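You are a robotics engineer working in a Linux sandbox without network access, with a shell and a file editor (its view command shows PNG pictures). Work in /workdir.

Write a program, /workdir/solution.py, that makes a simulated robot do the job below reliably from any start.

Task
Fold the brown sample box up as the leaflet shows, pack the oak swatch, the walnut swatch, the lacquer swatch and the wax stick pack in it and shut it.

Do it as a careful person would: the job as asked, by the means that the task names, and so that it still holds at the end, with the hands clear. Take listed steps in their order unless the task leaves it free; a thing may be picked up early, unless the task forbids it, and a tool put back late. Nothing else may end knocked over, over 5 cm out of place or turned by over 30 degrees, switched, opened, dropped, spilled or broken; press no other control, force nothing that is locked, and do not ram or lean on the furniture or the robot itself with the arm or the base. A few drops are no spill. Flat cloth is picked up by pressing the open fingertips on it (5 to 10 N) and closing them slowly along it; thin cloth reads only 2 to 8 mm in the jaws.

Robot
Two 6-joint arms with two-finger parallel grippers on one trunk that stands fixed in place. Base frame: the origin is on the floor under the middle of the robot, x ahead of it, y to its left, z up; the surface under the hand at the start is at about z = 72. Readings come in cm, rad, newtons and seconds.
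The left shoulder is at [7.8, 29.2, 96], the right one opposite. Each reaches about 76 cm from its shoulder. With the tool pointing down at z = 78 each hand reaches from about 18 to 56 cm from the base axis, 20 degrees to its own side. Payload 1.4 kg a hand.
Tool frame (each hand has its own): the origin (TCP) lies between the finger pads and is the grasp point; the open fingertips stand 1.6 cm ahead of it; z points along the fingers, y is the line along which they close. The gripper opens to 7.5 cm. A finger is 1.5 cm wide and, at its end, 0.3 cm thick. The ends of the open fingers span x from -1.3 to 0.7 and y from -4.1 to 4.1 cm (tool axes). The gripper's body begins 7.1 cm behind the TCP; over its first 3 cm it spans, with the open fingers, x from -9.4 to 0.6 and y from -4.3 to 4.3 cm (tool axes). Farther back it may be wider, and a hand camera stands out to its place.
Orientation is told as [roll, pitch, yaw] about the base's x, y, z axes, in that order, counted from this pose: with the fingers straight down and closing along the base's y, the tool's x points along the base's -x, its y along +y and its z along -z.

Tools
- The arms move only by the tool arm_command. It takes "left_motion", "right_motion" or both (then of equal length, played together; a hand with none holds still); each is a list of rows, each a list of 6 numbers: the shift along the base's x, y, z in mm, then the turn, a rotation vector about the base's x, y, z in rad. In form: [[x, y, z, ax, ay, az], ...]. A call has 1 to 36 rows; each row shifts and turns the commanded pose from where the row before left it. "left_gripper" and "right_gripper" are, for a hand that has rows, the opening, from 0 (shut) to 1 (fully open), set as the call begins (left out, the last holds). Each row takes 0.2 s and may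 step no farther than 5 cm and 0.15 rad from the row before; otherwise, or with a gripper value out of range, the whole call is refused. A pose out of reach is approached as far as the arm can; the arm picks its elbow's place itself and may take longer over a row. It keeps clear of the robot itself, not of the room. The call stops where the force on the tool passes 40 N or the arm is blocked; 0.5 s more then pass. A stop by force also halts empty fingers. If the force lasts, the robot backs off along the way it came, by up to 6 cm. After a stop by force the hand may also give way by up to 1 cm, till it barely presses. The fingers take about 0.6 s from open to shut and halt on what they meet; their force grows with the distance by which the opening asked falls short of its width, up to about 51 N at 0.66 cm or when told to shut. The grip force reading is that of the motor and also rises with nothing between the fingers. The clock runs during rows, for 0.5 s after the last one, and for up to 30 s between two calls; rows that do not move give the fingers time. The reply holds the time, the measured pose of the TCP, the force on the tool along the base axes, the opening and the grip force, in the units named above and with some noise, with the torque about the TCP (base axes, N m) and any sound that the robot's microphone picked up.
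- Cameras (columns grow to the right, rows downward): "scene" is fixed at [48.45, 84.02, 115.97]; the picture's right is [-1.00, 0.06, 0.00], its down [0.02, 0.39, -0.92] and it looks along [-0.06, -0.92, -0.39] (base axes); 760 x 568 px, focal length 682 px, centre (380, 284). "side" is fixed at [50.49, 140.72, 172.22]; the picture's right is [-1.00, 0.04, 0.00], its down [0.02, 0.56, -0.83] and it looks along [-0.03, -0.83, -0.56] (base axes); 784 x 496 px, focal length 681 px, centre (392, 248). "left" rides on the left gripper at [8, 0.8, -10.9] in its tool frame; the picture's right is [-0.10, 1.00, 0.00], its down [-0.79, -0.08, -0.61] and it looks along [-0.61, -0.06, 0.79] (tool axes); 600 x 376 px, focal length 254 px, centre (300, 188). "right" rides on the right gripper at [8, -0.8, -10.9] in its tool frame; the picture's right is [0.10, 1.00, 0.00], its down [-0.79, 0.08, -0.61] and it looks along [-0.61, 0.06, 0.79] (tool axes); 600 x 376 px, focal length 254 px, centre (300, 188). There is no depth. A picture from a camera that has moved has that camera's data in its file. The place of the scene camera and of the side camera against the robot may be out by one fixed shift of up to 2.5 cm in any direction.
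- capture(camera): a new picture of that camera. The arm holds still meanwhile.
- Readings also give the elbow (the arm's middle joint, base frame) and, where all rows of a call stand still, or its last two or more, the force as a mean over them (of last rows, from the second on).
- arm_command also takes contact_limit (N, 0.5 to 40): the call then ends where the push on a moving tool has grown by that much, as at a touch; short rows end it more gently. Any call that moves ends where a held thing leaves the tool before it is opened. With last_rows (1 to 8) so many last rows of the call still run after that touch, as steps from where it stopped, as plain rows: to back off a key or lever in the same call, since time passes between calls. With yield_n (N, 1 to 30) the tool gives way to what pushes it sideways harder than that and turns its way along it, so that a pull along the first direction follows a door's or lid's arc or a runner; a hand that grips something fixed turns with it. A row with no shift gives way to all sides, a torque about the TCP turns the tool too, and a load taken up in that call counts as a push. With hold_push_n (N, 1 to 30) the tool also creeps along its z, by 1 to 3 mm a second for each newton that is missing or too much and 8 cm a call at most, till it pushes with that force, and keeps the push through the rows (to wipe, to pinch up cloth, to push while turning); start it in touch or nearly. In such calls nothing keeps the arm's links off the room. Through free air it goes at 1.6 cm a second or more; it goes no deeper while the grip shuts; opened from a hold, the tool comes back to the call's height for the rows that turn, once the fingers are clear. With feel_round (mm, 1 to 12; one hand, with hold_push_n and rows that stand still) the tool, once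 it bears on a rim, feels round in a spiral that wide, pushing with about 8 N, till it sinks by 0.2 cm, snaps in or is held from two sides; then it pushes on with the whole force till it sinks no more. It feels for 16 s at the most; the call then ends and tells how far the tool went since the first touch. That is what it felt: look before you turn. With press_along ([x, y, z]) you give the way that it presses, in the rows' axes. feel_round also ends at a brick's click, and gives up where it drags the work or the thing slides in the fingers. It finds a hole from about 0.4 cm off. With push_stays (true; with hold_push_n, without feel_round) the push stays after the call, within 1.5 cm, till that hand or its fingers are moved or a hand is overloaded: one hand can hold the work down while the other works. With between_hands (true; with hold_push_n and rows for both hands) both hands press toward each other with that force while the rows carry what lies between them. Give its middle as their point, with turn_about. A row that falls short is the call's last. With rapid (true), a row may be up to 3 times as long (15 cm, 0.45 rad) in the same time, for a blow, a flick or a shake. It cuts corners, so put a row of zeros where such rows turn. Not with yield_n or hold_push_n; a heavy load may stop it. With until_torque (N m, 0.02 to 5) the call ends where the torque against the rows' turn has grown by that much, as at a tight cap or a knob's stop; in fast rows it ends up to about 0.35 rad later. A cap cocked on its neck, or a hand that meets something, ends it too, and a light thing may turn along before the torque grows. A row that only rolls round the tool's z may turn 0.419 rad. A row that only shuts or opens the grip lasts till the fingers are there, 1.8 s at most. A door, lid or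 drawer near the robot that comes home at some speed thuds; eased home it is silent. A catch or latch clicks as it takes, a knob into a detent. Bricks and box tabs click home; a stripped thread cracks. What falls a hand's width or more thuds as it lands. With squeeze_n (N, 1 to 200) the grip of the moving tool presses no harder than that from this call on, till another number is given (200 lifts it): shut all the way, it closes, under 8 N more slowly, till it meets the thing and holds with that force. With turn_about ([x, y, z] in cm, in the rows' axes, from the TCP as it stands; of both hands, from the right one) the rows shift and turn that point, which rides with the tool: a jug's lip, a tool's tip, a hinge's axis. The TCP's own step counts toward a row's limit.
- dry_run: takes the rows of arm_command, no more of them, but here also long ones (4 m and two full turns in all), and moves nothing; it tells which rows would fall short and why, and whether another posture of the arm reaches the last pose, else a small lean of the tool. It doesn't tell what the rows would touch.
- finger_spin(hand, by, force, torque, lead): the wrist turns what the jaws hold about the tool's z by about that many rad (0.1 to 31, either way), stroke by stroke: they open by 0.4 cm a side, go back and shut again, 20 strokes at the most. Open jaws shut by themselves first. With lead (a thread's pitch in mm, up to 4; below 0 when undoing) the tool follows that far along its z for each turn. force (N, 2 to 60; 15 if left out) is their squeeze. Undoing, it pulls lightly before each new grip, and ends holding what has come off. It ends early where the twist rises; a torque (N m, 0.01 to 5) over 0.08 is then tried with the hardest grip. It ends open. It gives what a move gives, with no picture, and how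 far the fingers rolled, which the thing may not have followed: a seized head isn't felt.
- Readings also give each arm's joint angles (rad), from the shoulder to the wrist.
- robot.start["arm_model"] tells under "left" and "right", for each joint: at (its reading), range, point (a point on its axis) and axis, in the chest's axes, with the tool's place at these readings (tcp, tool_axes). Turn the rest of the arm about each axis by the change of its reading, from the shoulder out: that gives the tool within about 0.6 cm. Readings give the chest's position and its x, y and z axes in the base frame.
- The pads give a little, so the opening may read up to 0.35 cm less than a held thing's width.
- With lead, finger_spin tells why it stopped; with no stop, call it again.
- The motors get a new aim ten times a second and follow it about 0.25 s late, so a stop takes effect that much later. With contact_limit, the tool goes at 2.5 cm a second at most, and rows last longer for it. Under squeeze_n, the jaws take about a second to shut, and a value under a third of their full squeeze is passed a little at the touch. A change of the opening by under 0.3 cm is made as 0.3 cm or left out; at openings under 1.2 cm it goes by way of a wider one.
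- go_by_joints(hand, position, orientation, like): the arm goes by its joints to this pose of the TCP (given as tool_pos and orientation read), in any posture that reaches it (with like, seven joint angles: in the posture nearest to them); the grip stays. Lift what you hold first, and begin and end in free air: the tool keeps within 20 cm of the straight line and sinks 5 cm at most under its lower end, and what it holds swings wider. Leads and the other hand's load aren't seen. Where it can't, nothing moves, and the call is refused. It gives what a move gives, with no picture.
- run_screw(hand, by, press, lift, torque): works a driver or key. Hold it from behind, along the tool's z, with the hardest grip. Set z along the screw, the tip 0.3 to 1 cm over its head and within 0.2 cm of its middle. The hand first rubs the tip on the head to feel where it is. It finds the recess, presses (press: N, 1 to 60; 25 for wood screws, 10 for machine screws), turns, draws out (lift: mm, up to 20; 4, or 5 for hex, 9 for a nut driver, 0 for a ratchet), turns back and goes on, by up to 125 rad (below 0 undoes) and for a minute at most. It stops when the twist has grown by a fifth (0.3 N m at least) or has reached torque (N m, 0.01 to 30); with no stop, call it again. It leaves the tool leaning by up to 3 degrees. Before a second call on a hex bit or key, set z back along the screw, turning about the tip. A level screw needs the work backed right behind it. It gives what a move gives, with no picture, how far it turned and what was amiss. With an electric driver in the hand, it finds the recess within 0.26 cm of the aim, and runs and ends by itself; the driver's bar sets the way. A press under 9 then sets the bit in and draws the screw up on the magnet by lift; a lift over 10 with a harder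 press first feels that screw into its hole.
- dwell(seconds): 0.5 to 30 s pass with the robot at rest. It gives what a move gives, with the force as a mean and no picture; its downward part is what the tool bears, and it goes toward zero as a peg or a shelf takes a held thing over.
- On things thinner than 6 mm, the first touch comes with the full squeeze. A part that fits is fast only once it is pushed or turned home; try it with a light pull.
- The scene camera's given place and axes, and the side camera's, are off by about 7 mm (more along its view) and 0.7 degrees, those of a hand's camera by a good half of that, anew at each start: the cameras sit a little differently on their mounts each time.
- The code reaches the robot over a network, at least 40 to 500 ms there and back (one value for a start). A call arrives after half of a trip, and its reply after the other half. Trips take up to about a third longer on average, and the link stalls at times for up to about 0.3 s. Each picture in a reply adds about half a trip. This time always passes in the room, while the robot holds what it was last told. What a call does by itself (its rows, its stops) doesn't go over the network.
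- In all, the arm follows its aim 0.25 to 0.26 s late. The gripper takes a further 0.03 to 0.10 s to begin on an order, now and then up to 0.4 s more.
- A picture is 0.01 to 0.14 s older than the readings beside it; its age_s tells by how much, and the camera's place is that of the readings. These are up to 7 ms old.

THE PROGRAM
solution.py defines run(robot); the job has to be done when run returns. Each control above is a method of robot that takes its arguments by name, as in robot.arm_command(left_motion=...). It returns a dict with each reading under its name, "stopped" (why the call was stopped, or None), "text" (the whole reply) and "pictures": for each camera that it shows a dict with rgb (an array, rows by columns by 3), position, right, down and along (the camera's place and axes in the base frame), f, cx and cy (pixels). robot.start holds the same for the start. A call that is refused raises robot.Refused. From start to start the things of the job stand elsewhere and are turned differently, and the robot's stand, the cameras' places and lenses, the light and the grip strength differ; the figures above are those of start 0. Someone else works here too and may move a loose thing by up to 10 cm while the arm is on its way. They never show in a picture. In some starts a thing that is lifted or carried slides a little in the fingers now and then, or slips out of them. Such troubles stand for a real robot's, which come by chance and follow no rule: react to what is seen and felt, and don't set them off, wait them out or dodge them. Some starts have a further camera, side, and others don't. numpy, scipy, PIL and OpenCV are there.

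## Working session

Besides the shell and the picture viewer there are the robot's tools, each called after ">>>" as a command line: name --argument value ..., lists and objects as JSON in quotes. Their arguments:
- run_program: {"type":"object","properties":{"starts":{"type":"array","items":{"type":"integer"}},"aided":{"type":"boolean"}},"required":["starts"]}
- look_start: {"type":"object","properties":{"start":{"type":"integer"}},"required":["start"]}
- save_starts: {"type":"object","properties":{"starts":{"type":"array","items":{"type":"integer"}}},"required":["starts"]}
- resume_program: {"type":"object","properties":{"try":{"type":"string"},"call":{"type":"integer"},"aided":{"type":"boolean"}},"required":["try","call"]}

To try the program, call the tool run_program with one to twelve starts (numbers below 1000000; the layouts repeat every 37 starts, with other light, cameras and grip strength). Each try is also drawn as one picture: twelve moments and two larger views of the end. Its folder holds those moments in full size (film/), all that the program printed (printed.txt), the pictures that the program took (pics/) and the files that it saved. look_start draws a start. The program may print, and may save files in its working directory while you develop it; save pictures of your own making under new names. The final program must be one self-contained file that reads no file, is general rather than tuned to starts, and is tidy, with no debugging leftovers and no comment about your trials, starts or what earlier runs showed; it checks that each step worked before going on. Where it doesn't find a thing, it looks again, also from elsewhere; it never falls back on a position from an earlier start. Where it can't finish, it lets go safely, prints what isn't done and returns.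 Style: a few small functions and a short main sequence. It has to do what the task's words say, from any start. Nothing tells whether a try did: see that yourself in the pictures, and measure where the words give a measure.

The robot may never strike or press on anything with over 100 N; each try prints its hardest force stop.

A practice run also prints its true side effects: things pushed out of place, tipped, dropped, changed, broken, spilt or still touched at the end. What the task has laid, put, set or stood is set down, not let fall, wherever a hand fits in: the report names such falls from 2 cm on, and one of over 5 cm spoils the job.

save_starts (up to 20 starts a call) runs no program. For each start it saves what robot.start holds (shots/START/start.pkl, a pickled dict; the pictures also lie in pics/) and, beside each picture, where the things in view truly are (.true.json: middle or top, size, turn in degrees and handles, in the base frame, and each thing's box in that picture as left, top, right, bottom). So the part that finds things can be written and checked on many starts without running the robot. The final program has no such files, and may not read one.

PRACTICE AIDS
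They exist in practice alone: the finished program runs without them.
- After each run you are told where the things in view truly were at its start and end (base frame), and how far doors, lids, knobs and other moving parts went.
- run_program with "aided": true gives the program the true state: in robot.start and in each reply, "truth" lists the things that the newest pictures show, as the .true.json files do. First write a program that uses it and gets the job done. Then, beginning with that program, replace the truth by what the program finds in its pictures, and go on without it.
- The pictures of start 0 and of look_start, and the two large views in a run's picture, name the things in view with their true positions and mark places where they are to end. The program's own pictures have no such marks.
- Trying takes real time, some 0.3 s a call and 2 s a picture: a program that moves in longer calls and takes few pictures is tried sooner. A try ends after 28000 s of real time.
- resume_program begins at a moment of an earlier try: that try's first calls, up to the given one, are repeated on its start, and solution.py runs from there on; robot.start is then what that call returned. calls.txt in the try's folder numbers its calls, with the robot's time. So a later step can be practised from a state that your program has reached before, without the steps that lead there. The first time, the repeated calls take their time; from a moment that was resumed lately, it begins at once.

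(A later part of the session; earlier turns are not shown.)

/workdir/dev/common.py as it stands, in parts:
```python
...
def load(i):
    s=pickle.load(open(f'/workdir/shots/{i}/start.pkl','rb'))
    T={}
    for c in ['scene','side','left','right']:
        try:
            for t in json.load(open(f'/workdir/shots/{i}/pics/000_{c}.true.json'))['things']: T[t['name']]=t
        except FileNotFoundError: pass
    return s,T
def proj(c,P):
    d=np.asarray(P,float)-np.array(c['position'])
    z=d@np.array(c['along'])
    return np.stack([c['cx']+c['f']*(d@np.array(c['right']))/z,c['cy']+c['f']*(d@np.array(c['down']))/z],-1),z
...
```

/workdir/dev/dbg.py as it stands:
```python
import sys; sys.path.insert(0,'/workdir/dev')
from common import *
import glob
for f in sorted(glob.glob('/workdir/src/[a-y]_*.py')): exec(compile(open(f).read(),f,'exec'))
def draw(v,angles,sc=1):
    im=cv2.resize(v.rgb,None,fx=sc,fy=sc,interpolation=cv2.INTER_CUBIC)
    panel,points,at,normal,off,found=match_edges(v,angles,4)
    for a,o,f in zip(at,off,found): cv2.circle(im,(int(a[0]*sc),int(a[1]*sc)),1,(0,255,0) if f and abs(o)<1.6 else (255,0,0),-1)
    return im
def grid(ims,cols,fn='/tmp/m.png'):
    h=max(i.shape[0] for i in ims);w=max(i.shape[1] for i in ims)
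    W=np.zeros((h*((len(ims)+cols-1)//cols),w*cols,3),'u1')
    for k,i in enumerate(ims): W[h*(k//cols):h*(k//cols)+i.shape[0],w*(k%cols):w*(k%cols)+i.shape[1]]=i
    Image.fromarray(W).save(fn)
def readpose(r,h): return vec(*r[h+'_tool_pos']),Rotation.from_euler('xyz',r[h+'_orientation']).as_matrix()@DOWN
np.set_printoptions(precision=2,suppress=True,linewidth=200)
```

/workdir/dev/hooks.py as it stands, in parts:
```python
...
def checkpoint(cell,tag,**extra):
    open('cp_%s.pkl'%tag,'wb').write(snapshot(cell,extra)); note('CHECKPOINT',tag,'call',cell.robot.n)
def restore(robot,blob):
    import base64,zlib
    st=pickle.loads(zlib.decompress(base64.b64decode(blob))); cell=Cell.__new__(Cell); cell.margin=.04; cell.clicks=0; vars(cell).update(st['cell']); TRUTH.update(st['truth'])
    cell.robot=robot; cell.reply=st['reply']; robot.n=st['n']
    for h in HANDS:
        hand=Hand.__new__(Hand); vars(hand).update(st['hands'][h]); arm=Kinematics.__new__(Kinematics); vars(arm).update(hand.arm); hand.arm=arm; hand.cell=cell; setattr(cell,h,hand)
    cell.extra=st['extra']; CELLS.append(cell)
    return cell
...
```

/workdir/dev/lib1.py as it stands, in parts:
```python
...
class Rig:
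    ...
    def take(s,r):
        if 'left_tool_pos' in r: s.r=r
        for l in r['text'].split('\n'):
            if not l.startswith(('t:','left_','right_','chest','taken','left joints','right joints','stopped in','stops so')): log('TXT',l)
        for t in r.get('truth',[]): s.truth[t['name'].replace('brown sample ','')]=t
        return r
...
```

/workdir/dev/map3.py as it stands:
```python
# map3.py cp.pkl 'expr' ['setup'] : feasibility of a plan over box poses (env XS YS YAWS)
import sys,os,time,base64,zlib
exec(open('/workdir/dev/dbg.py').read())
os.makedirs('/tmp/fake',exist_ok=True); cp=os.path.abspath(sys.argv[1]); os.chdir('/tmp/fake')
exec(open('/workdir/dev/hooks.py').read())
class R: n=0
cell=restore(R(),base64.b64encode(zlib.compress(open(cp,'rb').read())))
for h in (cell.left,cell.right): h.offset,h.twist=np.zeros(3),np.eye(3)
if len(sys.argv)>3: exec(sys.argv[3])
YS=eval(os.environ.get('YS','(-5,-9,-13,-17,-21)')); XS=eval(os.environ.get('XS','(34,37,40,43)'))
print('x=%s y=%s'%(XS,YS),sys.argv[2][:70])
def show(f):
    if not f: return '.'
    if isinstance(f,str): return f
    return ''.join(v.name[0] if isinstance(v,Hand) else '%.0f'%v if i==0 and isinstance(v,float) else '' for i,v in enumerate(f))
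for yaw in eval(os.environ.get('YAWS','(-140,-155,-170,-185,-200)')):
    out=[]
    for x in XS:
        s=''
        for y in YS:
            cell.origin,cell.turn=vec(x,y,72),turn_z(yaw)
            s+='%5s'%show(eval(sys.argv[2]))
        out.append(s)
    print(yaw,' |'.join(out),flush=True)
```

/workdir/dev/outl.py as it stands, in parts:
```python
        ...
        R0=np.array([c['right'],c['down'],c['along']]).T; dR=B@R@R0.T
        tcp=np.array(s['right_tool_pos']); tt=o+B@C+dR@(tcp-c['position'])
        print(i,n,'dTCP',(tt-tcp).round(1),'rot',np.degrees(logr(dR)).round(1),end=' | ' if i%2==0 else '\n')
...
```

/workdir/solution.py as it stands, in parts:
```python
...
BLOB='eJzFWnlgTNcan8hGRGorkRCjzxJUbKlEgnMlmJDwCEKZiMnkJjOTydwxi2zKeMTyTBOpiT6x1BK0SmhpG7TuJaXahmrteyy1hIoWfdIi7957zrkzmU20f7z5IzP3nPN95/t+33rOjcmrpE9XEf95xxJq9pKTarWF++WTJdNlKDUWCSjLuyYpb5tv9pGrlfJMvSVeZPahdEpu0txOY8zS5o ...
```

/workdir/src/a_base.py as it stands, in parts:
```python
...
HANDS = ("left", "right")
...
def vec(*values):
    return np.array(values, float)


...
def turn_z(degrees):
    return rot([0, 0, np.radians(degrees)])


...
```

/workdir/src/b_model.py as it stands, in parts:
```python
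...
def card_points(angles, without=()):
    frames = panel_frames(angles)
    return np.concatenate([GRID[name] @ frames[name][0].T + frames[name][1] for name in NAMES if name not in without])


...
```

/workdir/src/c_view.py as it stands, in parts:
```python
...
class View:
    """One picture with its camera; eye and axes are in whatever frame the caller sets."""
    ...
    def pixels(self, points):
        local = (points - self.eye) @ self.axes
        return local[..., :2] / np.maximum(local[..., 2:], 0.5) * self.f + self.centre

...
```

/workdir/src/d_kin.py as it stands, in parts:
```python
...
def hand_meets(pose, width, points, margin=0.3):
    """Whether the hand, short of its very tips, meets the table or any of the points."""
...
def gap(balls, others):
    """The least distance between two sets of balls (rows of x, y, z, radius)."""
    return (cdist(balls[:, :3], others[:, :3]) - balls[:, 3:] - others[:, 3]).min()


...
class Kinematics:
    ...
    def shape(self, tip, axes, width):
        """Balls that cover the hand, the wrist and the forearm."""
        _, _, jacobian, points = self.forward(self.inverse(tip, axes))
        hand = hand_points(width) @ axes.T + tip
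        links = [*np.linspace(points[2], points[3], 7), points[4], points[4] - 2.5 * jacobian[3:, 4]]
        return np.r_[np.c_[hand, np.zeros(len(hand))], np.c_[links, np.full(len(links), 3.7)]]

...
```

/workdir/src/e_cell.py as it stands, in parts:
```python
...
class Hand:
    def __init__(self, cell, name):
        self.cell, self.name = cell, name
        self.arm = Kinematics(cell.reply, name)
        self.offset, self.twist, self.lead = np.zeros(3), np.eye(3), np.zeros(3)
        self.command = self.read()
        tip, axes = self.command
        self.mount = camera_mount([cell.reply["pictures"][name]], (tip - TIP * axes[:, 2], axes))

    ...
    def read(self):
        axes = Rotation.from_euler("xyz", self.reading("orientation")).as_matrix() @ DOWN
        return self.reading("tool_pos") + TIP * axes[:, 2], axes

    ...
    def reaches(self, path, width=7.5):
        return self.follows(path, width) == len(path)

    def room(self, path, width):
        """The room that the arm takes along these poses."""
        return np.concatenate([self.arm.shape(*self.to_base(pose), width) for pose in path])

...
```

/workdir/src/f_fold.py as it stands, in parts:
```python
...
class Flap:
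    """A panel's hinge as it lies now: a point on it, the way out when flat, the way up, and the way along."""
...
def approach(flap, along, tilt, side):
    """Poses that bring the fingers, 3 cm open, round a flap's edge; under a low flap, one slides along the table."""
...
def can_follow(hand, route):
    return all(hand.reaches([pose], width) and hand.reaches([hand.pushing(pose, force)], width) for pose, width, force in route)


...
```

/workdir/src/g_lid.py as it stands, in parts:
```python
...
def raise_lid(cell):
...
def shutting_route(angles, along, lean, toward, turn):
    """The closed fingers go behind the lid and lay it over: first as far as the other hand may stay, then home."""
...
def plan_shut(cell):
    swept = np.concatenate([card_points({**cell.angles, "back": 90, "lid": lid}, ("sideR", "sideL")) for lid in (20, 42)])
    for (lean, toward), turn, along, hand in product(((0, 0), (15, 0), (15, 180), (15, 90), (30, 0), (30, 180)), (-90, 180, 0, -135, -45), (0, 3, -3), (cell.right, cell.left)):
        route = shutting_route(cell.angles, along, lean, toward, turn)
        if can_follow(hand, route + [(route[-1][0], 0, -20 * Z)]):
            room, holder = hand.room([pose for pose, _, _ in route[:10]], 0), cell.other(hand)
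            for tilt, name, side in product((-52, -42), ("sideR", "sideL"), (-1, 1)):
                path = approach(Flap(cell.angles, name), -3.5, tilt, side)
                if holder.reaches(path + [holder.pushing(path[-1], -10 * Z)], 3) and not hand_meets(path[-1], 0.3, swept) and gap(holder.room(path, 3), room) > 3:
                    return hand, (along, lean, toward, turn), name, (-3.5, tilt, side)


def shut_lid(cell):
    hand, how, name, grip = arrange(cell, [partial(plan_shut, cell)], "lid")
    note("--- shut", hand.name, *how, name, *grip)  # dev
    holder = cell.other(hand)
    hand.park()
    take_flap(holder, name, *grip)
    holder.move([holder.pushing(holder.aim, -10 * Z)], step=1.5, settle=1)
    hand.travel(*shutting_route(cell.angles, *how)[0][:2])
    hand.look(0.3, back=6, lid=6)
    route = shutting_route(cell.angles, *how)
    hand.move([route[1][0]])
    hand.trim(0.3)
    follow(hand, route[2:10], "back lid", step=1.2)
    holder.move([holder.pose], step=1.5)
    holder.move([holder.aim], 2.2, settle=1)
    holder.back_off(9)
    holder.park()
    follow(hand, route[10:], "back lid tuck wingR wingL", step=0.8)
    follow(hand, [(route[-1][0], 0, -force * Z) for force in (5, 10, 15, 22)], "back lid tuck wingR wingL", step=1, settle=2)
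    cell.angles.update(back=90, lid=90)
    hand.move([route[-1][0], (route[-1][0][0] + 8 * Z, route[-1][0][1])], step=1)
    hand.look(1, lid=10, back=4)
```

```bash
cd /workdir; cat > /tmp/t.py <<'E'
cell.angles.update(back=45,lid=2)
for yaw in (-155,-175,-195):
  cell.origin,cell.turn=vec(39,-12,72),turn_z(yaw)
  swept = np.concatenate([card_points({**cell.angles, "back": 90, "lid": lid}, ("sideR", "sideL")) for lid in (20, 42)])
  print(yaw,[(lean,toward,turn) for (lean, toward), turn in product(((0, 0), (15, 0), (15, 180), (15, 90), (30, 0), (30, 180)), (-90, 180, 0, -135, -45,90)) if can_follow(cell.right,shutting_route(cell.angles, 0, lean, toward, turn))])
  holder=cell.left
  for tilt, name, side in product((-52, -42), ("sideR", "sideL"), (-1, 1)):
    path = approach(Flap(cell.angles, name), -3.5, tilt, side)
    print(tilt,name,side,holder.reaches(path,3),hand_meets(path[-1],.3,swept),hand_meets(path[-1],.3,card_points(cell.angles,[name])),gap(holder.room(path,3),cell.right.room([p for p,_,_ in shutting_route(cell.angles,0,15,0,-90)[:10]],0)).round(1))
raise SystemExit
E
python3 dev/map3.py cp.pkl "0" "exec(open('/tmp/t.py').read())"
```

```text
-155 [(0, 0, -90), (0, 0, 0), (0, 0, -45), (0, 0, 90), (15, 0, -90), (15, 0, 0), (15, 0, -45), (15, 0, 90), (30, 0, -90), (30, 0, 0), (30, 0, -45)]
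-52 sideR -1 True True True 2.9
-52 sideR 1 False True True 4.2
-52 sideL -1 True True True 6.8
-52 sideL 1 False True True 9.9
-42 sideR -1 True True False 0.2
-42 sideR 1 False True True 1.4
-42 sideL -1 True True False 5.5
-42 sideL 1 False True True 8.3
-175 [(0, 0, -90), (0, 0, 0), (0, 0, -45), (0, 0, 90), (15, 0, -90), (15, 0, 0), (15, 0, -45), (15, 0, 90), (15, 180, -90), (15, 180, 90), (15, 90, -90), (15, 90, 0), (15, 90, -45), (15, 90, 90), (30, 0, -90), (30, 0, 0), (30, 0, -45), (30, 0, 90)]
-52 sideR -1 True True True 2.7
-52 sideR 1 False True True 4.2
-52 sideL -1 True True True 6.8
-52 sideL 1 False True True 9.9
-42 sideR -1 True True False -0.3
-42 sideR 1 False True True 1.4
-42 sideL -1 True True False 5.5
-42 sideL 1 False True True 8.3
-195 [(0, 0, 0), (0, 0, -45), (0, 0, 90), (15, 0, 0), (15, 0, -45), (15, 0, 90), (15, 180, 0), (15, 180, -45), (15, 180, 90), (15, 90, 0), (15, 90, -45), (15, 90, 90), (30, 0, 0), (30, 0, -45), (30, 0, 90)]
-52 sideR -1 True True True 3.7
-52 sideR 1 False True True 4.2
-52 sideL -1 True True True 5.5
-52 sideL 1 True True True 9.9
-42 sideR -1 True True False 0.7
-42 sideR 1 False True True 1.4
-42 sideL -1 False True False 3.6
-42 sideL 1 True True True 8.3
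```

```bash
cd /workdir; python3 - <<'E'
s=open('/workdir/src/g_lid.py').read()
s=s.replace("for lid in (20, 42)])","for lid in (15, 32)])").replace("route[:10]","route[:9]").replace("route[2:10]","route[2:9]").replace("route[10:]","route[9:]").replace("product((-52, -42), (","product((-42, -47, -35), (")
open('/workdir/src/g_lid.py','w').write(s)
E
export XS='(34,37,40)' YS='(-9,-13,-17)' YAWS='(-150,-165,-180,-195)'
time python3 dev/map3.py cp.pkl "(lambda p: p and ' '+p[0].name[0]+p[2][-1]+str(p[1])+str(p[3][1:]))(plan_shut(cell))" "cell.angles.update(back=45,lid=2)"
cat > dev/x10.py <<'E'
def job(robot):
    cell=restore(robot,BLOB); L,R=cell.left,cell.right
    raise_lid(cell)
    checkpoint(cell,'raised')
    shut_lid(cell)
E
dev/go x10.py 17 cp.pkl
```

```text
x=(34, 37, 40) y=(-9, -13, -17) (lambda p: p and ' '+p[0].name[0]+p[2][-1]+str(p[1])+str(p[3][1:]))(pl
-150  rL(0, 0, 0, -90)(-47, -1) rL(0, 0, 0, -90)(-47, -1) rL(0, 0, 0, -90)(-47, -1) | rL(0, 0, 0, -90)(-47, -1) rL(0, 0, 0, -90)(-47, -1) rL(0, 0, 0, -90)(-47, -1) | rR(0, 0, 0, -90)(-47, -1) rR(3, 0, 0, -90)(-47, -1) rR(3, 0, 0, -90)(-47, -1)
-165  rL(0, 0, 0, -90)(-47, -1) rL(0, 0, 0, -90)(-47, -1) rL(0, 0, 0, -90)(-47, -1) | rR(0, 0, 0, -90)(-47, -1) rR(0, 0, 0, -90)(-47, -1) rR(0, 0, 0, -90)(-47, -1) | rR(0, 0, 0, -90)(-47, -1) rR(0, 0, 0, -90)(-47, -1) rR(0, 0, 0, -90)(-47, -1)
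-180  rR(0, 0, 0, 0)(-47, -1) rR(0, 0, 0, 0)(-47, -1) rR(0, 0, 0, -90)(-47, -1) | rR(0, 0, 0, 0)(-47, -1) rR(-3, 0, 0, -90)(-47, -1) rR(0, 0, 0, -90)(-47, -1) | rR(0, 0, 0, 0)(-47, -1) rR(0, 0, 0, -90)(-47, -1) rR(0, 0, 0, -90)(-47, -1)
-195  rR(0, 0, 0, 0)(-47, -1) rR(0, 0, 0, 0)(-47, -1) rR(0, 0, 0, 0)(-47, -1) | rR(0, 0, 0, 0)(-47, -1) rR(0, 0, 0, 0)(-47, -1) rR(0, 0, 0, 0)(-47, -1) | rR(0, 0, 0, 0)(-47, -1) rR(0, 0, 0, 0)(-47, -1) rR(0, 0, 0, 0)(-47, -1)
--- raise right wingL 1.5 15 1 -35 [4.0,-1.0,0.3] 26 0 -45
CHECKPOINT raised call 788
--- shut right 0 0 0 -90 sideR -3.5 -47 -1
END front=90 top=80 fearR=90 sideR=92 inner=179 fearL=90 sideL=89 wingL=93 tuck=104 wingR=93

0.5s
real	0m3.550s
user	0m3.387s
sys	0m0.141s
```

>>> resume_program --try "052_start17" --call 769 --aided true

```text
start 17: the program ran to its end; ended at 1761 s after 61 calls; force stops 1, the hardest at 68 N; side effects: samples lid is still touched; picture: runs/053_start17/film.png
truly, at the start (base frame, cm): brown sample box middle [38.3, -12.4, 72.1], turned -134.0 degrees; oak swatch middle [55.4, 20.8, 72.9], turned 96.0 degrees; brown sample box inside top [38.4, -12.6, 72.3], turned -134.0 degrees; walnut swatch middle [44.4, 15.7, 72.9], turned 167.0 degrees; lacquer swatch middle [75.2, 20.5, 72.9], turned 99.0 degrees; wax stick pack middle [66.4, 8.3, 72.9], turned 107.0 degrees; brown sample box front wall middle [31.1, -5.4, 72.1], turned to -0.0 degrees (shut 90.0, open 0.0); brown sample box wall top middle [29.2, -3.6, 72.1], turned to -0.0 degrees (shut 90.0, open 0.0); brown sample box right front ear middle [23.3, -13.2, 72.1], turned to -0.0 degrees (shut 90.0, open 0.0); brown sample box right side middle [30.6, -20.3, 72.1], turned to 0.0 degrees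 (shut 90.0, open 0.0); brown sample box inner wall middle [27.3, -1.7, 72.1], turned to 0.0 degrees (shut 90.0, open 0.0); brown sample box left front ear middle [38.6, 2.6, 72.1], turned to -0.0 degrees (shut 90.0, open 0.0); brown sample box left side middle [46.0, -4.5, 72.1], turned to 0.0 degrees (shut 90.0, open 0.0); brown sample box back wall middle [45.5, -19.4, 72.1], turned to -0.0 degrees (shut 90.0, open 0.0); brown sample box right back ear middle [37.8, -27.3, 72.1], turned to 0.0 degrees (shut 90.0, open 0.0); brown sample box left back ear middle [53.1, -11.5, 72.1], turned to 0.0 degrees (shut 90.0, open 0.0)
truly, at the end (base frame, cm): brown sample box middle [36.2, 11.2, 72.1], turned -173.0 degrees; oak swatch middle [55.4, 20.8, 72.9], turned 96.0 degrees; brown sample box inside top [36.3, 11.0, 72.3], turned -173.0 degrees; walnut swatch middle [45.5, 22.4, 72.9], turned 155.0 degrees; lacquer swatch middle [75.2, 20.5, 72.9], turned 99.0 degrees; wax stick pack middle [66.4, 8.3, 72.9], turned 107.0 degrees; brown sample box lid flap middle [38.5, -7.7, 86.8], turned to 104.0 degrees (shut 90.0, open 0.0); brown sample box lid middle [38.1, -4.7, 80.6], turned to 7.6 degrees (shut 90.0, open 0.0); brown sample box left lid wing middle [46.0, -2.6, 82.0], turned to 93.4 degrees (shut 90.0, open 0.0); brown sample box right lid wing middle [29.9, -4.5, 82.0], turned to 92.6 degrees (shut 90.0, open 0.0); brown sample box back wall middle [37.4, 1.8, 73.7], turned to 40.7 degrees (shut 90.0, open 0.0); brown sample box left back ear middle [43.2, 4.4, 74.6], turned to 84.7 degrees (shut 90.0, open 0.0); brown sample box right back ear middle [31.2, 3.1, 74.4], turned to 87.8 degrees (shut 90.0, open 0.0); brown sample box left side middle [44.9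, 12.2, 74.5], turned to 88.8 degrees (shut 90.0, open 0.0); brown sample box right side middle [27.7, 10.2, 74.5], turned to 91.3 degrees (shut 90.0, open 0.0); brown sample box wall top middle [35.4, 18.5, 76.9], turned to 79.4 degrees (shut 90.0, open 0.0)
truly, parts that move: brown sample box front wall turns from 90 (shut) to 0 (open) degrees: -0 at the start, -0 to 89.5 on the way, 89.5 at the end; brown sample box wall top turns from 90 (shut) to 0 (open) degrees: -0 at the start, -0 to 79.7 on the way, 79.4 at the end; brown sample box right front ear turns from 90 (shut) to 0 (open) degrees: -0 at the start, -0 to -0 on the way, -0 at the end; brown sample box right side turns from 90 (shut) to 0 (open) degrees: 0 at the start, 0 to 91.7 on the way, 91.3 at the end; brown sample box inner wall turns from 90 (shut) to 0 (open) degrees: 0 at the start, 0 to 99.6 on the way, 99.6 at the end; brown sample box left front ear turns from 90 (shut) to 0 (open) degrees: -0 at the start, -0 to 89.6 on the way, 89.6 at the end; brown sample box left side turns from 90 (shut) to 0 (open) degrees: 0 at the start, 0 to 89 on the way, 88.8 at the end; brown sample box back wall turns from 90 (shut) to 0 (open) degrees: -0 at the start, -0.7 to 90.5 on the way, 40.7 at the end
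```

```bash
cd /workdir; dev/log 150
```

```text
--- raise right wingL 1.5 15 1 -35 [4.0,-1.0,0.3] 26 0 -45
look 772 l [79,145] off [-0.9,0.1,-0.2] [-3.1,-1.6,0.7] boxerr [-0.1,0.3] -2.9
  holding 773 l tip [4.6,-1.5,-0.2] w 0.0 g 40 F [0,0,16]  boxerr [-0.1,0.3] -2.9
look 775 r [229,344] off [0.1,-0.3,0.2] [2.5,0.4,-1.0] boxerr [-0.4,-0.4] -2.4 wingL 96/93
  around 781 r tip [-8.2,21.4,3.2] w 2.95 g 0 F [0,1,0] wingL=93 boxerr [-0.4,-0.4] -2.4
  gripped 782 r tip [-8.0,21.4,3.1] w 0.24 g 22 F [0,1,1] wingL=91 boxerr [-0.4,-0.4] -2.4
  route 783 r tip [-8.1,20.7,5.3] w 0.23 g 22 F [1,1,-1] back=8 wingL=92 boxerr [-0.4,-0.4] -2.4
  route 784 r tip [-8.2,18.8,8.6] w 0.24 g 22 F [2,1,-3] lid=3 back=22 wingL=92 boxerr [-0.4,-0.4] -2.4
  route 785 r tip [-8.3,15.6,11.8] w 0.26 g 22 F [1,2,-2] back=42 wingL=93 boxerr [-0.4,-0.4] -2.4
  route 786 r tip [-8.4,12.2,13.7] w 0.26 g 23 F [-1,3,-1] back=56 wingL=94 boxerr [-0.4,-0.4] -2.4
  route 787 r tip [-8.6,8.6,14.6] w 0.26 g 23 F [1,5,-1] back=71 wingL=94 boxerr [-0.4,-0.4] -2.4
  held 788 r tip [-8.6,8.4,14.6] w 0.26 g 23 F [0,3,1] back=72 wingL=94 boxerr [-0.4,-0.4] -2.4
look 792 r [172,274] off [-0.0,-0.2,-0.7] [-0.0,1.0,-0.9] boxerr [-0.1,-0.5] -2.3 back 35/32 lid -2/-0
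CHECKPOINT raised call 794
--- shut right 0 0 0 -90 sideR -3.5 -47 -1
look 796 l [88,130] off [-0.7,-0.5,0.3] [-1.9,-2.8,0.4] boxerr [-0.2,0.6] -2.8 sideR 93/91
  around 799 l tip [8.6,-3.7,2.9] w 3.0 g 0 F [0,0,1] sideR=91 boxerr [-0.2,0.6] -2.8
  gripped 800 l tip [8.6,-3.7,2.9] w 0.2 g 53 F [1,-1,0] sideR=91 boxerr [-0.1,0.4] -1.8
look 803 r [64,119] off [0.1,-0.1,-0.8] [0.0,0.5,-1.6] boxerr [-0.7,0.3] -1.5 back 31/32 lid 0/-0
  route 806 r tip [0.2,24.4,7.1] w 0.0 g 41 F [-1,2,0] back=32 boxerr [-0.7,0.2] -1.5
  route 807 r tip [0.1,21.0,11.1] w 0.0 g 42 F [-2,2,1] lid=2 back=47 boxerr [-0.7,0.2] -1.5
  route 808 r tip [-0.1,16.6,13.9] w 0.0 g 41 F [-2,1,0] lid=5 back=60 boxerr [-0.7,0.2] -1.5
  route 809 r tip [0.1,11.4,15.6] w 0.0 g 41 F [-2,1,0] lid=8 back=75 boxerr [-0.7,0.2] -1.5
  route 810 r tip [0.5,6.7,16.0] w 0.0 g 41 F [0,1,-1] lid=8 back=90 boxerr [-0.7,0.2] -1.5
  route 811 r tip [0.3,4.6,16.0] w 0.0 g 41 F [2,2,1] lid=16 back=90 boxerr [-0.7,0.2] -1.5
  route 812 r tip [0.4,2.9,15.1] w 0.0 g 40 F [-1,2,1] lid=25 back=90 boxerr [-0.7,0.2] -1.5
  route 817 r tip [0.6,1.1,13.8] w 0.0 g 41 F [0,0,1] wingR=93 tuck=104 lid=12 back=58 wingL=93 boxerr [0.3,-14.4] 1.5
  route 818 r tip [0.6,-0.1,12.3] w 0.0 g 41 F [-1,1,0] wingR=93 tuck=104 lid=11 back=57 wingL=93 boxerr [0.1,-15.9] 1.5
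  route 819 r tip [0.7,-1.2,10.7] w 0.0 g 41 F [1,2,0] wingR=93 tuck=104 lid=11 back=59 wingL=93 boxerr [0.1,-16.4] 0.5
  route 820 r tip [0.6,-1.9,9.4] w 0.0 g 41 F [0,1,1] wingR=93 tuck=104 lid=12 back=60 wingL=93 boxerr [0.2,-16.6] -0.5
  route 821 r tip [0.5,-2.1,9.1] w 0.0 g 41 F [2,3,7] wingR=93 tuck=104 lid=17 back=56 wingL=93 boxerr [0.2,-16.6] -0.5
  route 822 r tip [0.7,-2.6,6.8] w 0.0 g 41 F [-1,1,1] wingR=93 tuck=104 lid=10 back=47 wingL=93 boxerr [-0.5,-21.3] -2.5
  route 823 r tip [0.4,-2.7,5.7] w 0.0 g 40 F [0,1,1] wingR=93 tuck=104 lid=10 back=47 wingL=93 boxerr [-0.5,-21.4] -2.5
  route 824 r tip [0.4,-2.8,5.0] w 0.0 g 41 F [-1,0,1] wingR=93 tuck=104 lid=9 back=45 wingL=93 boxerr [-0.5,-21.9] -2.5
  route 825 r tip [1.0,-2.2,4.1] w 0.0 g 41 F [0,0,0] wingR=93 tuck=104 lid=9 back=41 wingL=93 boxerr [-0.5,-22.9] -2.5
  route 826 r tip [2.0,-1.7,3.0] w 0.0 g 41 F [1,-1,1] wingR=93 tuck=104 lid=8 back=37 wingL=93 boxerr [-0.4,-23.7] -3.5
  route 827 r tip [3.4,-1.0,1.7] w 0.0 g 41 F [0,0,0] wingR=93 tuck=104 lid=8 back=37 wingL=93 boxerr [-0.4,-23.7] -3.5
  route 828 r tip [4.6,-0.0,0.4] w 0.0 g 41 F [0,0,1] wingR=93 tuck=105 lid=8 back=35 wingL=93 boxerr [-0.4,-23.7] -3.5 tilt 4
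look 830 r [0,131] off [0.1,-0.1,-0.8] [-0.2,0.4,-1.5] boxerr [-0.3,-23.0] -2.8 lid 1/8 back 41/41
END wingR=93 tuck=104 lid=8 back=41 wingL=93 sideR=91 sideL=89 top=79 inner=179 front=90 fearR=90 fearL=90
```

```bash
cd /workdir
cat dev/common.py; python3 - <<'E'
exec(open('/workdir/dev/dbg.py').read())
ims=[]
for i in (1,2,3,5,8,12,20,29,34):
    s,T=load(i); ims.append(cv2.resize(s['pictures']['scene']['rgb'],None,fx=.72,fy=.72,interpolation=cv2.INTER_AREA)); cv2.putText(ims[-1],str(i),(3,20),0,.7,(255,0,255),2)
    print(i,list(s['pictures']),np.round(s['pictures']['scene']['position'],1),s['pictures']['scene']['f'])
grid(ims,3)
print([ (k,v) for k,v in T.items() if 'box' not in k])
E
```

```text
import json,pickle,glob,numpy as np,cv2
from PIL import Image
def load(i):
    s=pickle.load(open(f'/workdir/shots/{i}/start.pkl','rb'))
    T={}
    for c in ['scene','side','left','right']:
        try:
            for t in json.load(open(f'/workdir/shots/{i}/pics/000_{c}.true.json'))['things']: T[t['name']]=t
        except FileNotFoundError: pass
    return s,T
def proj(c,P):
    d=np.asarray(P,float)-np.array(c['position'])
    z=d@np.array(c['along'])
    return np.stack([c['cx']+c['f']*(d@np.array(c['right']))/z,c['cy']+c['f']*(d@np.array(c['down']))/z],-1),z
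def boxframe(T):
    b=T['brown sample box']; a=np.radians(b['yaw'])
    return np.array(b['centre'][:2]),a
def rect(c,o,a,xr,yr,res,z=72.3):
    xs=np.arange(xr[0],xr[1],1/res); ys=np.arange(yr[1],yr[0],-1/res)
    X,Y=np.meshgrid(xs,ys)
    P=np.stack([o[0]+X*np.cos(a)-Y*np.sin(a),o[1]+X*np.sin(a)+Y*np.cos(a),0*X+z],-1)
    uv,zz=proj(c,P)
    uv[zz<1]=-10
    return cv2.remap(np.asarray(c['rgb']),uv[...,0].astype('f4')-.5,uv[...,1].astype('f4')-.5,cv2.INTER_CUBIC)
1 ['scene', 'right', 'left', 'side'] [ 49.4  79.4 109.1] 648.0
2 ['scene', 'right', 'left', 'side'] [ 66.2 107.8 106.6] 780.3
3 ['scene', 'right', 'left', 'side'] [ 73.5  79.7 110.3] 676.1
5 ['scene', 'right', 'left', 'side'] [-34.4 -15.6 125. ] 691.2
8 ['scene', 'right', 'left', 'side'] [ 80.5  78.3 103. ] 641.0
12 ['scene', 'right', 'left', 'side'] [ 70.8  86.6 114.2] 719.8
20 ['scene', 'right', 'left', 'side'] [ 51.4  86.8 123.2] 707.5
29 ['scene', 'right', 'left', 'side'] [ -4.1 -71.  116. ] 666.9
34 ['scene', 'right', 'left', 'side'] [ 95.6  85.6 121.6] 616.6
[('oak swatch', {'name': 'oak swatch', 'centre': [58.6, 12.5, 72.9], 'size': [4.5, 5.5, 1.9], 'yaw': 31.0, 'tilt': 0, 'foot_top_z': [72.0, 73.9], 'box': [428, 194, 470, 229]}), ('walnut swatch', {'name': 'walnut swatch', 'centre': [72.6, 20.4, 72.9], 'size': [4.5, 5.5, 1.9], 'yaw': 53.0, 'tilt': 0, 'foot_top_z': [72.0, 73.9], 'box': [456, 247, 481, 267]}), ('lacquer swatch', {'name': 'lacquer swatch', 'centre': [65.1, -4.2, 72.9], 'size': [4.5, 5.5, 1.9], 'yaw': 175.0, 'tilt': 0, 'foot_top_z': [72.0, 73.9], 'box': [331, 225, 356, 250]}), ('wax stick pack', {'name': 'wax stick pack', 'centre': [71.1, 5.6, 72.9], 'size': [4.0, 5.6, 1.8], 'yaw': -149.0, 'tilt': 0, 'foot_top_z': [72.0, 73.8]})]
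```

View /tmp/m.png

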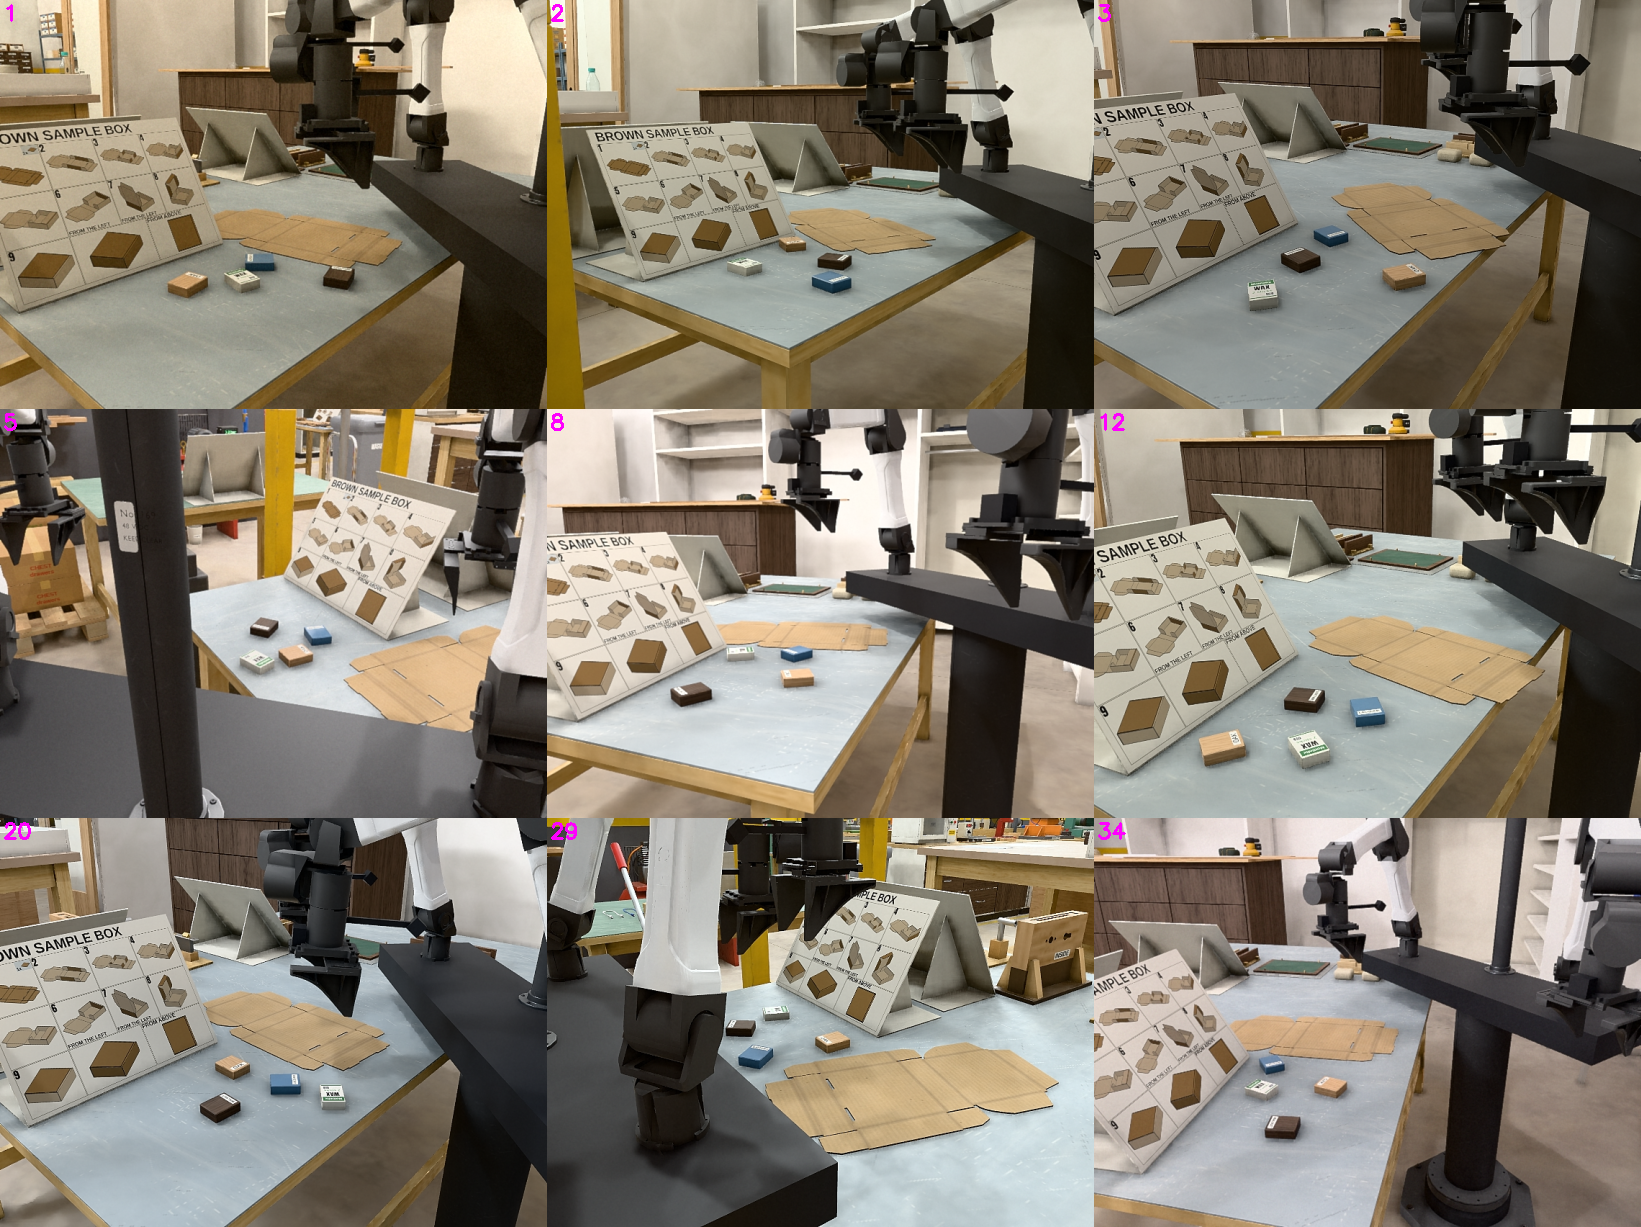

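```bash
cd /workdir; python3 - <<'E'
exec(open('/workdir/dev/dbg.py').read())
ims=[]
for i in (1,5,8,34):
    s,T=load(i)
    for h in HANDS: ims.append(s['pictures'][h]['rgb'].copy()); cv2.putText(ims[-1],str(i)+h,(3,20),0,.7,(255,0,255),2)
grid(ims,2)
for i in range(37):
    s,T=load(i); print(i,np.round(s['left_tool_pos']),np.round(s['right_tool_pos']),np.round(s['pictures']['scene']['position']),'side' in s['pictures'],T['brown sample box']['centre'],T['brown sample box']['yaw'],[tuple(int(v) for v in t['centre'][:2]) for k,t in T.items() if 'box' not in k])
E
```

```text
0 [ 28.  18. 101.] [ 26.  -8. 101.] [ 48.  84. 116.] True [30.3, -16.4, 72.1] -151.0 [(46, 10), (52, 24), (55, 7), (33, 9)]
1 [32.  8. 93.] [ 29. -17. 102.] [ 49.  79. 109.] True [34.5, -20.5, 72.1] -125.0 [(60, 4), (33, 3), (47, -4), (51, 3)]
2 [32. 10. 93.] [ 34. -20.  93.] [ 66. 108. 107.] True [41.5, -23.7, 72.1] -161.0 [(59, -11), (51, 2), (53, 14), (69, 4)]
3 [37. 14. 93.] [ 29. -16.  99.] [ 73.  80. 110.] True [40.6, -13.2, 72.1] -169.0 [(52, 12), (67, 2), (61, -7), (74, 13)]
4 [36. 16. 93.] [ 32. -10.  93.] [ 71.  87. 109.] True [47.2, -16.2, 72.1] -135.0 [(67, 16), (76, 13), (65, 1), (57, 17)]
5 [37. 47. 93.] [ 37. -30.  93.] [-34. -16. 125.] True [50.5, -28.6, 72.1] -138.0 [(49, 0), (59, 9), (59, -2), (45, 6)]
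6 [ 30.  14. 100.] [ 31. -13. 100.] [  14. -113.  116.] True [41.7, -16.2, 72.1] -112.0 [(34, 10), (49, 22), (47, 4), (59, -1)]
7 [35. 51. 93.] [ 28. -18. 102.] [ -8. -65. 114.] True [41.5, -21.0, 72.1] -70.0 [(33, 4), (52, 11), (55, 19), (45, 4)]
8 [37. 45. 93.] [ 33. -22. 100.] [ 80.  78. 103.] True [33.8, -24.8, 72.1] -122.0 [(51, 5), (70, 5), (45, -8), (57, -13)]
9 [36. 48. 93.] [ 33. -22. 100.] [ 21.  22. 177.] True [44.5, -23.8, 72.1] -134.0 [(55, 8), (50, 15), (53, -2), (64, -3)]
10 [34. 51. 93.] [ 34. -21.  99.] [ 64.  85. 123.] True [38.7, -21.9, 72.1] -141.0 [(48, 4), (63, 20), (56, 10), (66, 11)]
11 [26. 47. 96.] [32. -9. 95.] [ 72.  84. 125.] True [35.9, -15.6, 72.1] -129.0 [(55, 15), (37, 10), (49, 7), (60, 22)]
12 [ 30.  25. 101.] [27. -6. 99.] [ 71.  87. 114.] True [37.8, -0.3, 72.1] -144.0 [(77, 22), (65, 11), (56, 17), (66, 25)]
13 [33.  7. 93.] [ 29. -16.  98.] [  4. -79. 109.] True [42.1, -23.3, 72.1] -103.0 [(39, 21), (37, 9), (46, 8), (58, 0)]
14 [32. 53. 93.] [ 30. -15.  97.] [121. 144. 134.] True [31.0, -10.3, 72.1] -123.0 [(47, 14), (70, 6), (62, 13), (60, 2)]
15 [26. 47. 96.] [ 31. -12. 100.] [ 74.  92. 106.] True [45.5, -16.6, 72.1] -168.0 [(64, 23), (54, 18), (55, 6), (74, 14)]
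16 [34. 20. 93.] [ 26.  -9. 100.] [ 78.  74. 110.] True [37.1, -3.8, 72.1] -167.0 [(54, 10), (66, 14), (61, 21), (58, 1)]
17 [35. 19. 96.] [ 32. -11.  93.] [ 66. 121. 135.] True [38.3, -12.4, 72.1] -134.0 [(55, 20), (44, 15), (75, 20), (66, 8)]
18 [41. 27. 93.] [ 32. -10.  93.] [ 97.  70. 116.] True [37.6, -3.4, 72.1] -148.0 [(53, 14), (68, 11), (60, 1), (62, 22)]
19 [31. 12. 96.] [ 33. -22.  98.] [ 83.  62. 113.] True [28.6, -22.7, 72.1] -129.0 [(58, 15), (55, -14), (68, 7), (55, -2)]
20 [37. 14. 93.] [ 36. -17.  95.] [ 51.  87. 123.] True [38.6, -18.7, 72.1] -139.0 [(55, -1), (56, 12), (45, 5), (37, 10)]
21 [35. 19. 93.] [ 36. -16.  93.] [ 60.  85. 118.] True [30.1, -9.6, 72.1] -147.0 [(44, 15), (55, -6), (59, 15), (50, 10)]
22 [39. 25. 93.] [ 37. -15.  93.] [ 93. 111. 136.] True [38.3, -11.7, 72.1] -155.0 [(46, 19), (57, 21), (54, 8), (65, 3)]
23 [31. 38. 96.] [ 31. -30.  98.] [ 75.  76. 115.] True [35.5, -26.7, 72.1] -140.0 [(52, -17), (44, -8), (35, -1), (65, -6)]
24 [36. 17. 93.] [ 30. -14.  96.] [ 19. -76. 114.] True [43.6, -15.6, 72.1] -94.0 [(43, 9), (40, 18), (55, 10), (32, 5)]
25 [37. 13. 93.] [ 29. -16.  98.] [ -6.  98. 127.] True [38.5, -23.6, 72.1] -118.0 [(51, 6), (33, 13), (52, 18), (32, 1), (68, 11)]
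26 [36. 15. 93.] [ 37. -13.  93.] [ 84. 107. 124.] True [29.7, -8.4, 72.1] -135.0 [(48, 9), (57, 14), (61, -5), (68, 4)]
27 [27. 46. 96.] [ 35. -19.  93.] [ 44.  86. 122.] True [36.2, -17.4, 72.1] -157.0 [(42, 3), (56, 0), (50, 25), (55, 15)]
28 [ 25.  48. 101.] [27. -6. 98.] [ 56. 121. 139.] True [27.6, -7.1, 72.1] -150.0 [(62, 23), (50, -9), (58, 16), (46, 13)]
29 [32. 10. 93.] [ 31. -13. 100.] [ -4. -71. 116.] True [42.5, -19.9, 72.1] -107.0 [(46, -1), (34, 15), (31, 1), (44, 18), (65, 17)]
30 [28. 45. 97.] [ 33. -22.  93.] [ -73. -157.  169.] True [41.3, -22.1, 72.1] -77.0 [(56, 26), (36, -3), (49, 12), (43, 4)]
31 [34. 21. 99.] [ 36. -47.  93.] [ 81.  84. 118.] True [35.1, 0.8, 72.1] -151.0 [(68, 17), (54, 26), (55, 10), (62, 5), (7, -59)]
32 [33.  6. 93.] [ 28. -17. 102.] [   0. -110.  130.] True [45.1, -26.0, 72.1] -107.0 [(45, -1), (63, -9), (56, 12), (53, 22)]
33 [27. 45. 97.] [ 37. -20.  93.] [ -17. -113.  115.] True [47.1, -24.4, 72.1] -119.0 [(48, 0), (34, 16), (56, 18), (48, 14)]
34 [32. 53. 93.] [ 36. -15.  93.] [ 96.  86. 122.] True [45.2, -12.7, 72.1] -132.0 [(58, 12), (72, 20), (65, -4), (71, 5)]
35 [26. 47. 97.] [ 31. -13.  97.] [ 59.  95. 128.] True [46.4, -17.5, 72.1] -139.0 [(72, 26), (69, 10), (52, 1), (56, 22)]
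36 [34. 51. 93.] [ 29. -17.  99.] [ 63. 121. 139.] True [43.1, -22.5, 72.1] -143.0 [(44, 17), (51, 10), (48, 0), (59, 14)]
```

View /tmp/m.png

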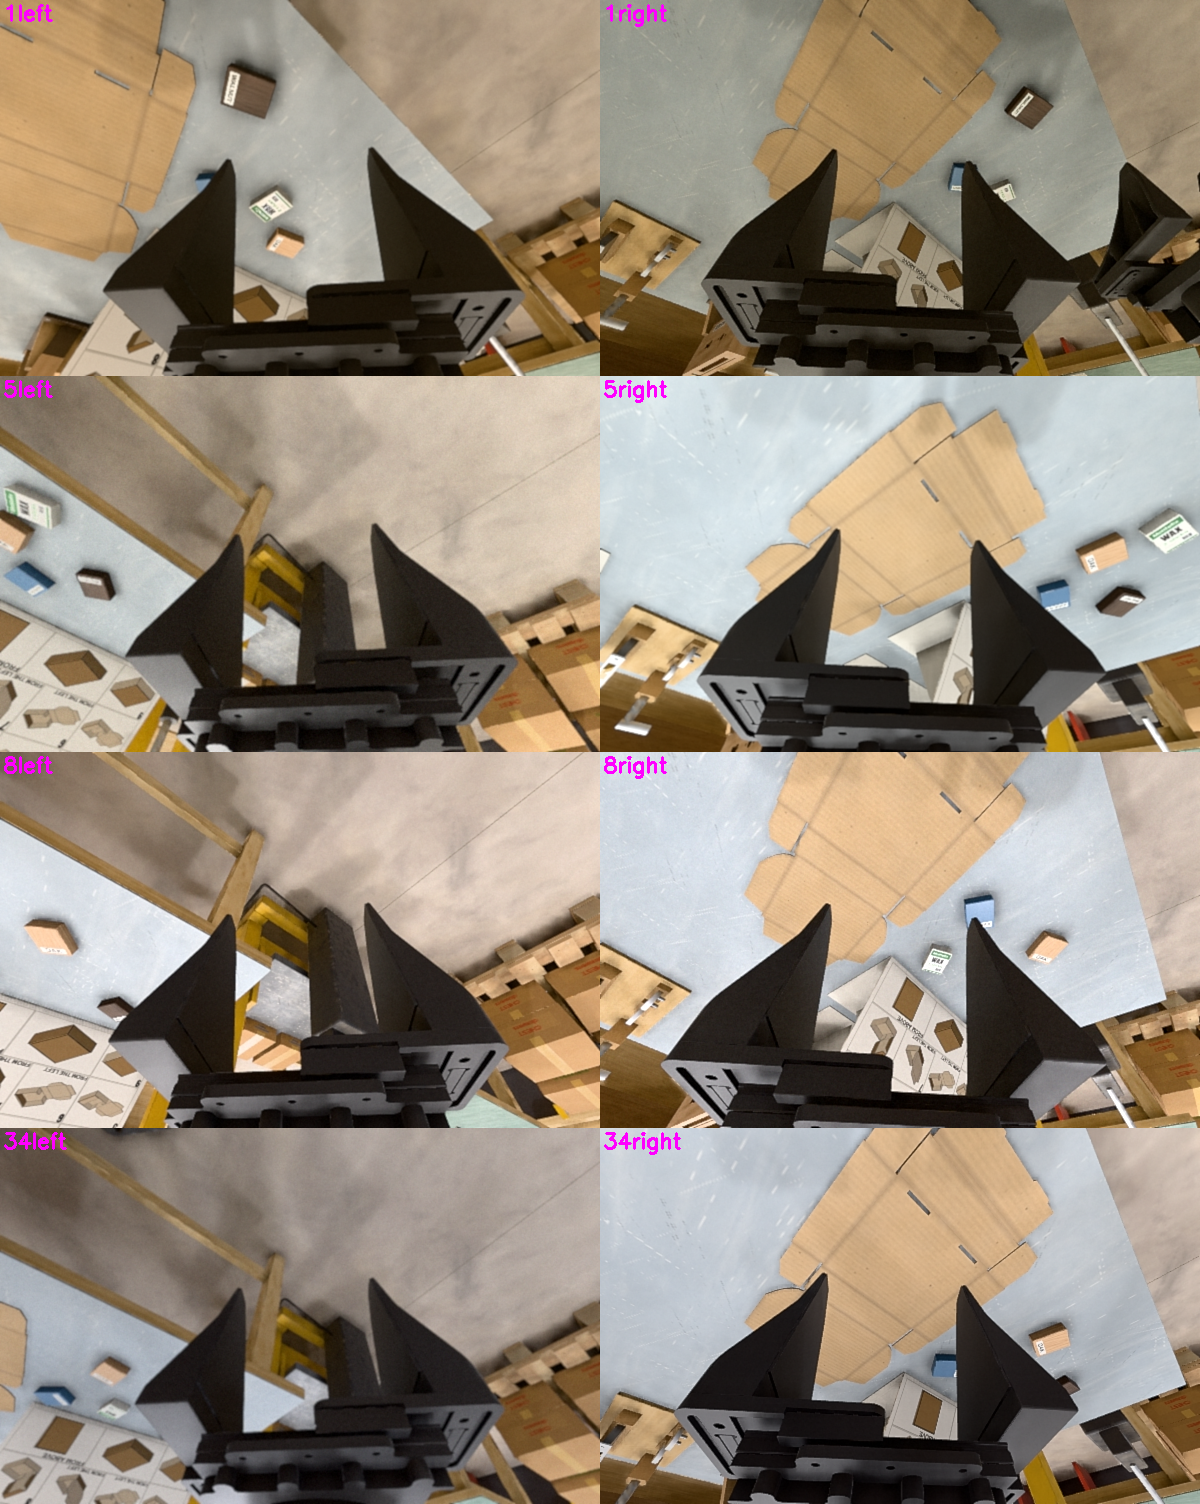

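```bash
cd /workdir; python3 - <<'E'
exec(open('/workdir/dev/dbg.py').read())
for i in (25,29,31): print([(k,t['centre'],t.get('size')) for k,t in load(i)[1].items() if 'box' not in k][-2:])
ims=[]
for i,c in ((1,'left'),(1,'right'),(8,'right'),(5,'right'),(3,'scene'),(20,'left')):
    s,T=load(i); rgb=s['pictures'][c]['rgb']; v=View(s['pictures'][c])
    b=T['brown sample box']; ring=np.array([vec(*b['centre'])+turn_z(b['yaw'])@vec(x,y,0) for x in (-16,16) for y in range(-15,30,2)])
    L=np.log(cv2.GaussianBlur(rgb.astype('f4'),(0,0),1.0)+8)
    px=v.pixels(ring).astype(int); ok=(px>=0).all(1)&(px<rgb.shape[1::-1]).all(1); smp=L[px[ok,1],px[ok,0]]; smp=smp[smp.mean(1)>4.3]
    t=np.median(smp,0); d=L-t; print(i,c,np.exp(t)-8)
    w=d[...,0]-d[...,2]; g=d[...,1]-(d[...,0]+d[...,2])/2; br=d.mean(2)
    f=lambda a,s: cv2.applyColorMap(np.clip(128+a/s*128,0,255).astype('u1'),cv2.COLORMAP_JET)[...,::-1]
    y0=0 if c!='scene' else 230
    ims+= [im[y0:y0+290,:600] for im in (rgb,f(w,.4),f(g,.1))]
grid(ims,3)
E
```

```text
[('wax stick pack', [32.9, 1.0, 72.9], [4.0, 5.6, 1.8]), ('leaflet', [68.2, 11.9, 85.3], [42.0, 19.3, 26.5])]
[('wax stick pack', [44.9, 18.4, 72.9], [4.0, 5.6, 1.8]), ('leaflet', [65.9, 17.5, 85.3], [42.0, 19.3, 26.5])]
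[('wax stick pack', [62.2, 5.1, 72.9], [4.0, 5.6, 1.8]), ('watch pillow', [7.1, -59.4, 73.9], [7.2, 5.0, 3.8])]
1 left [166.63 164.94 156.73]
1 right [152.68 149.94 136.5 ]
8 right [211.67 213.77 223.44]
5 right [211.97 223.54 228.28]
3 scene [139.77 134.49 107.42]
20 left [155.43 168.32 176.74]
```

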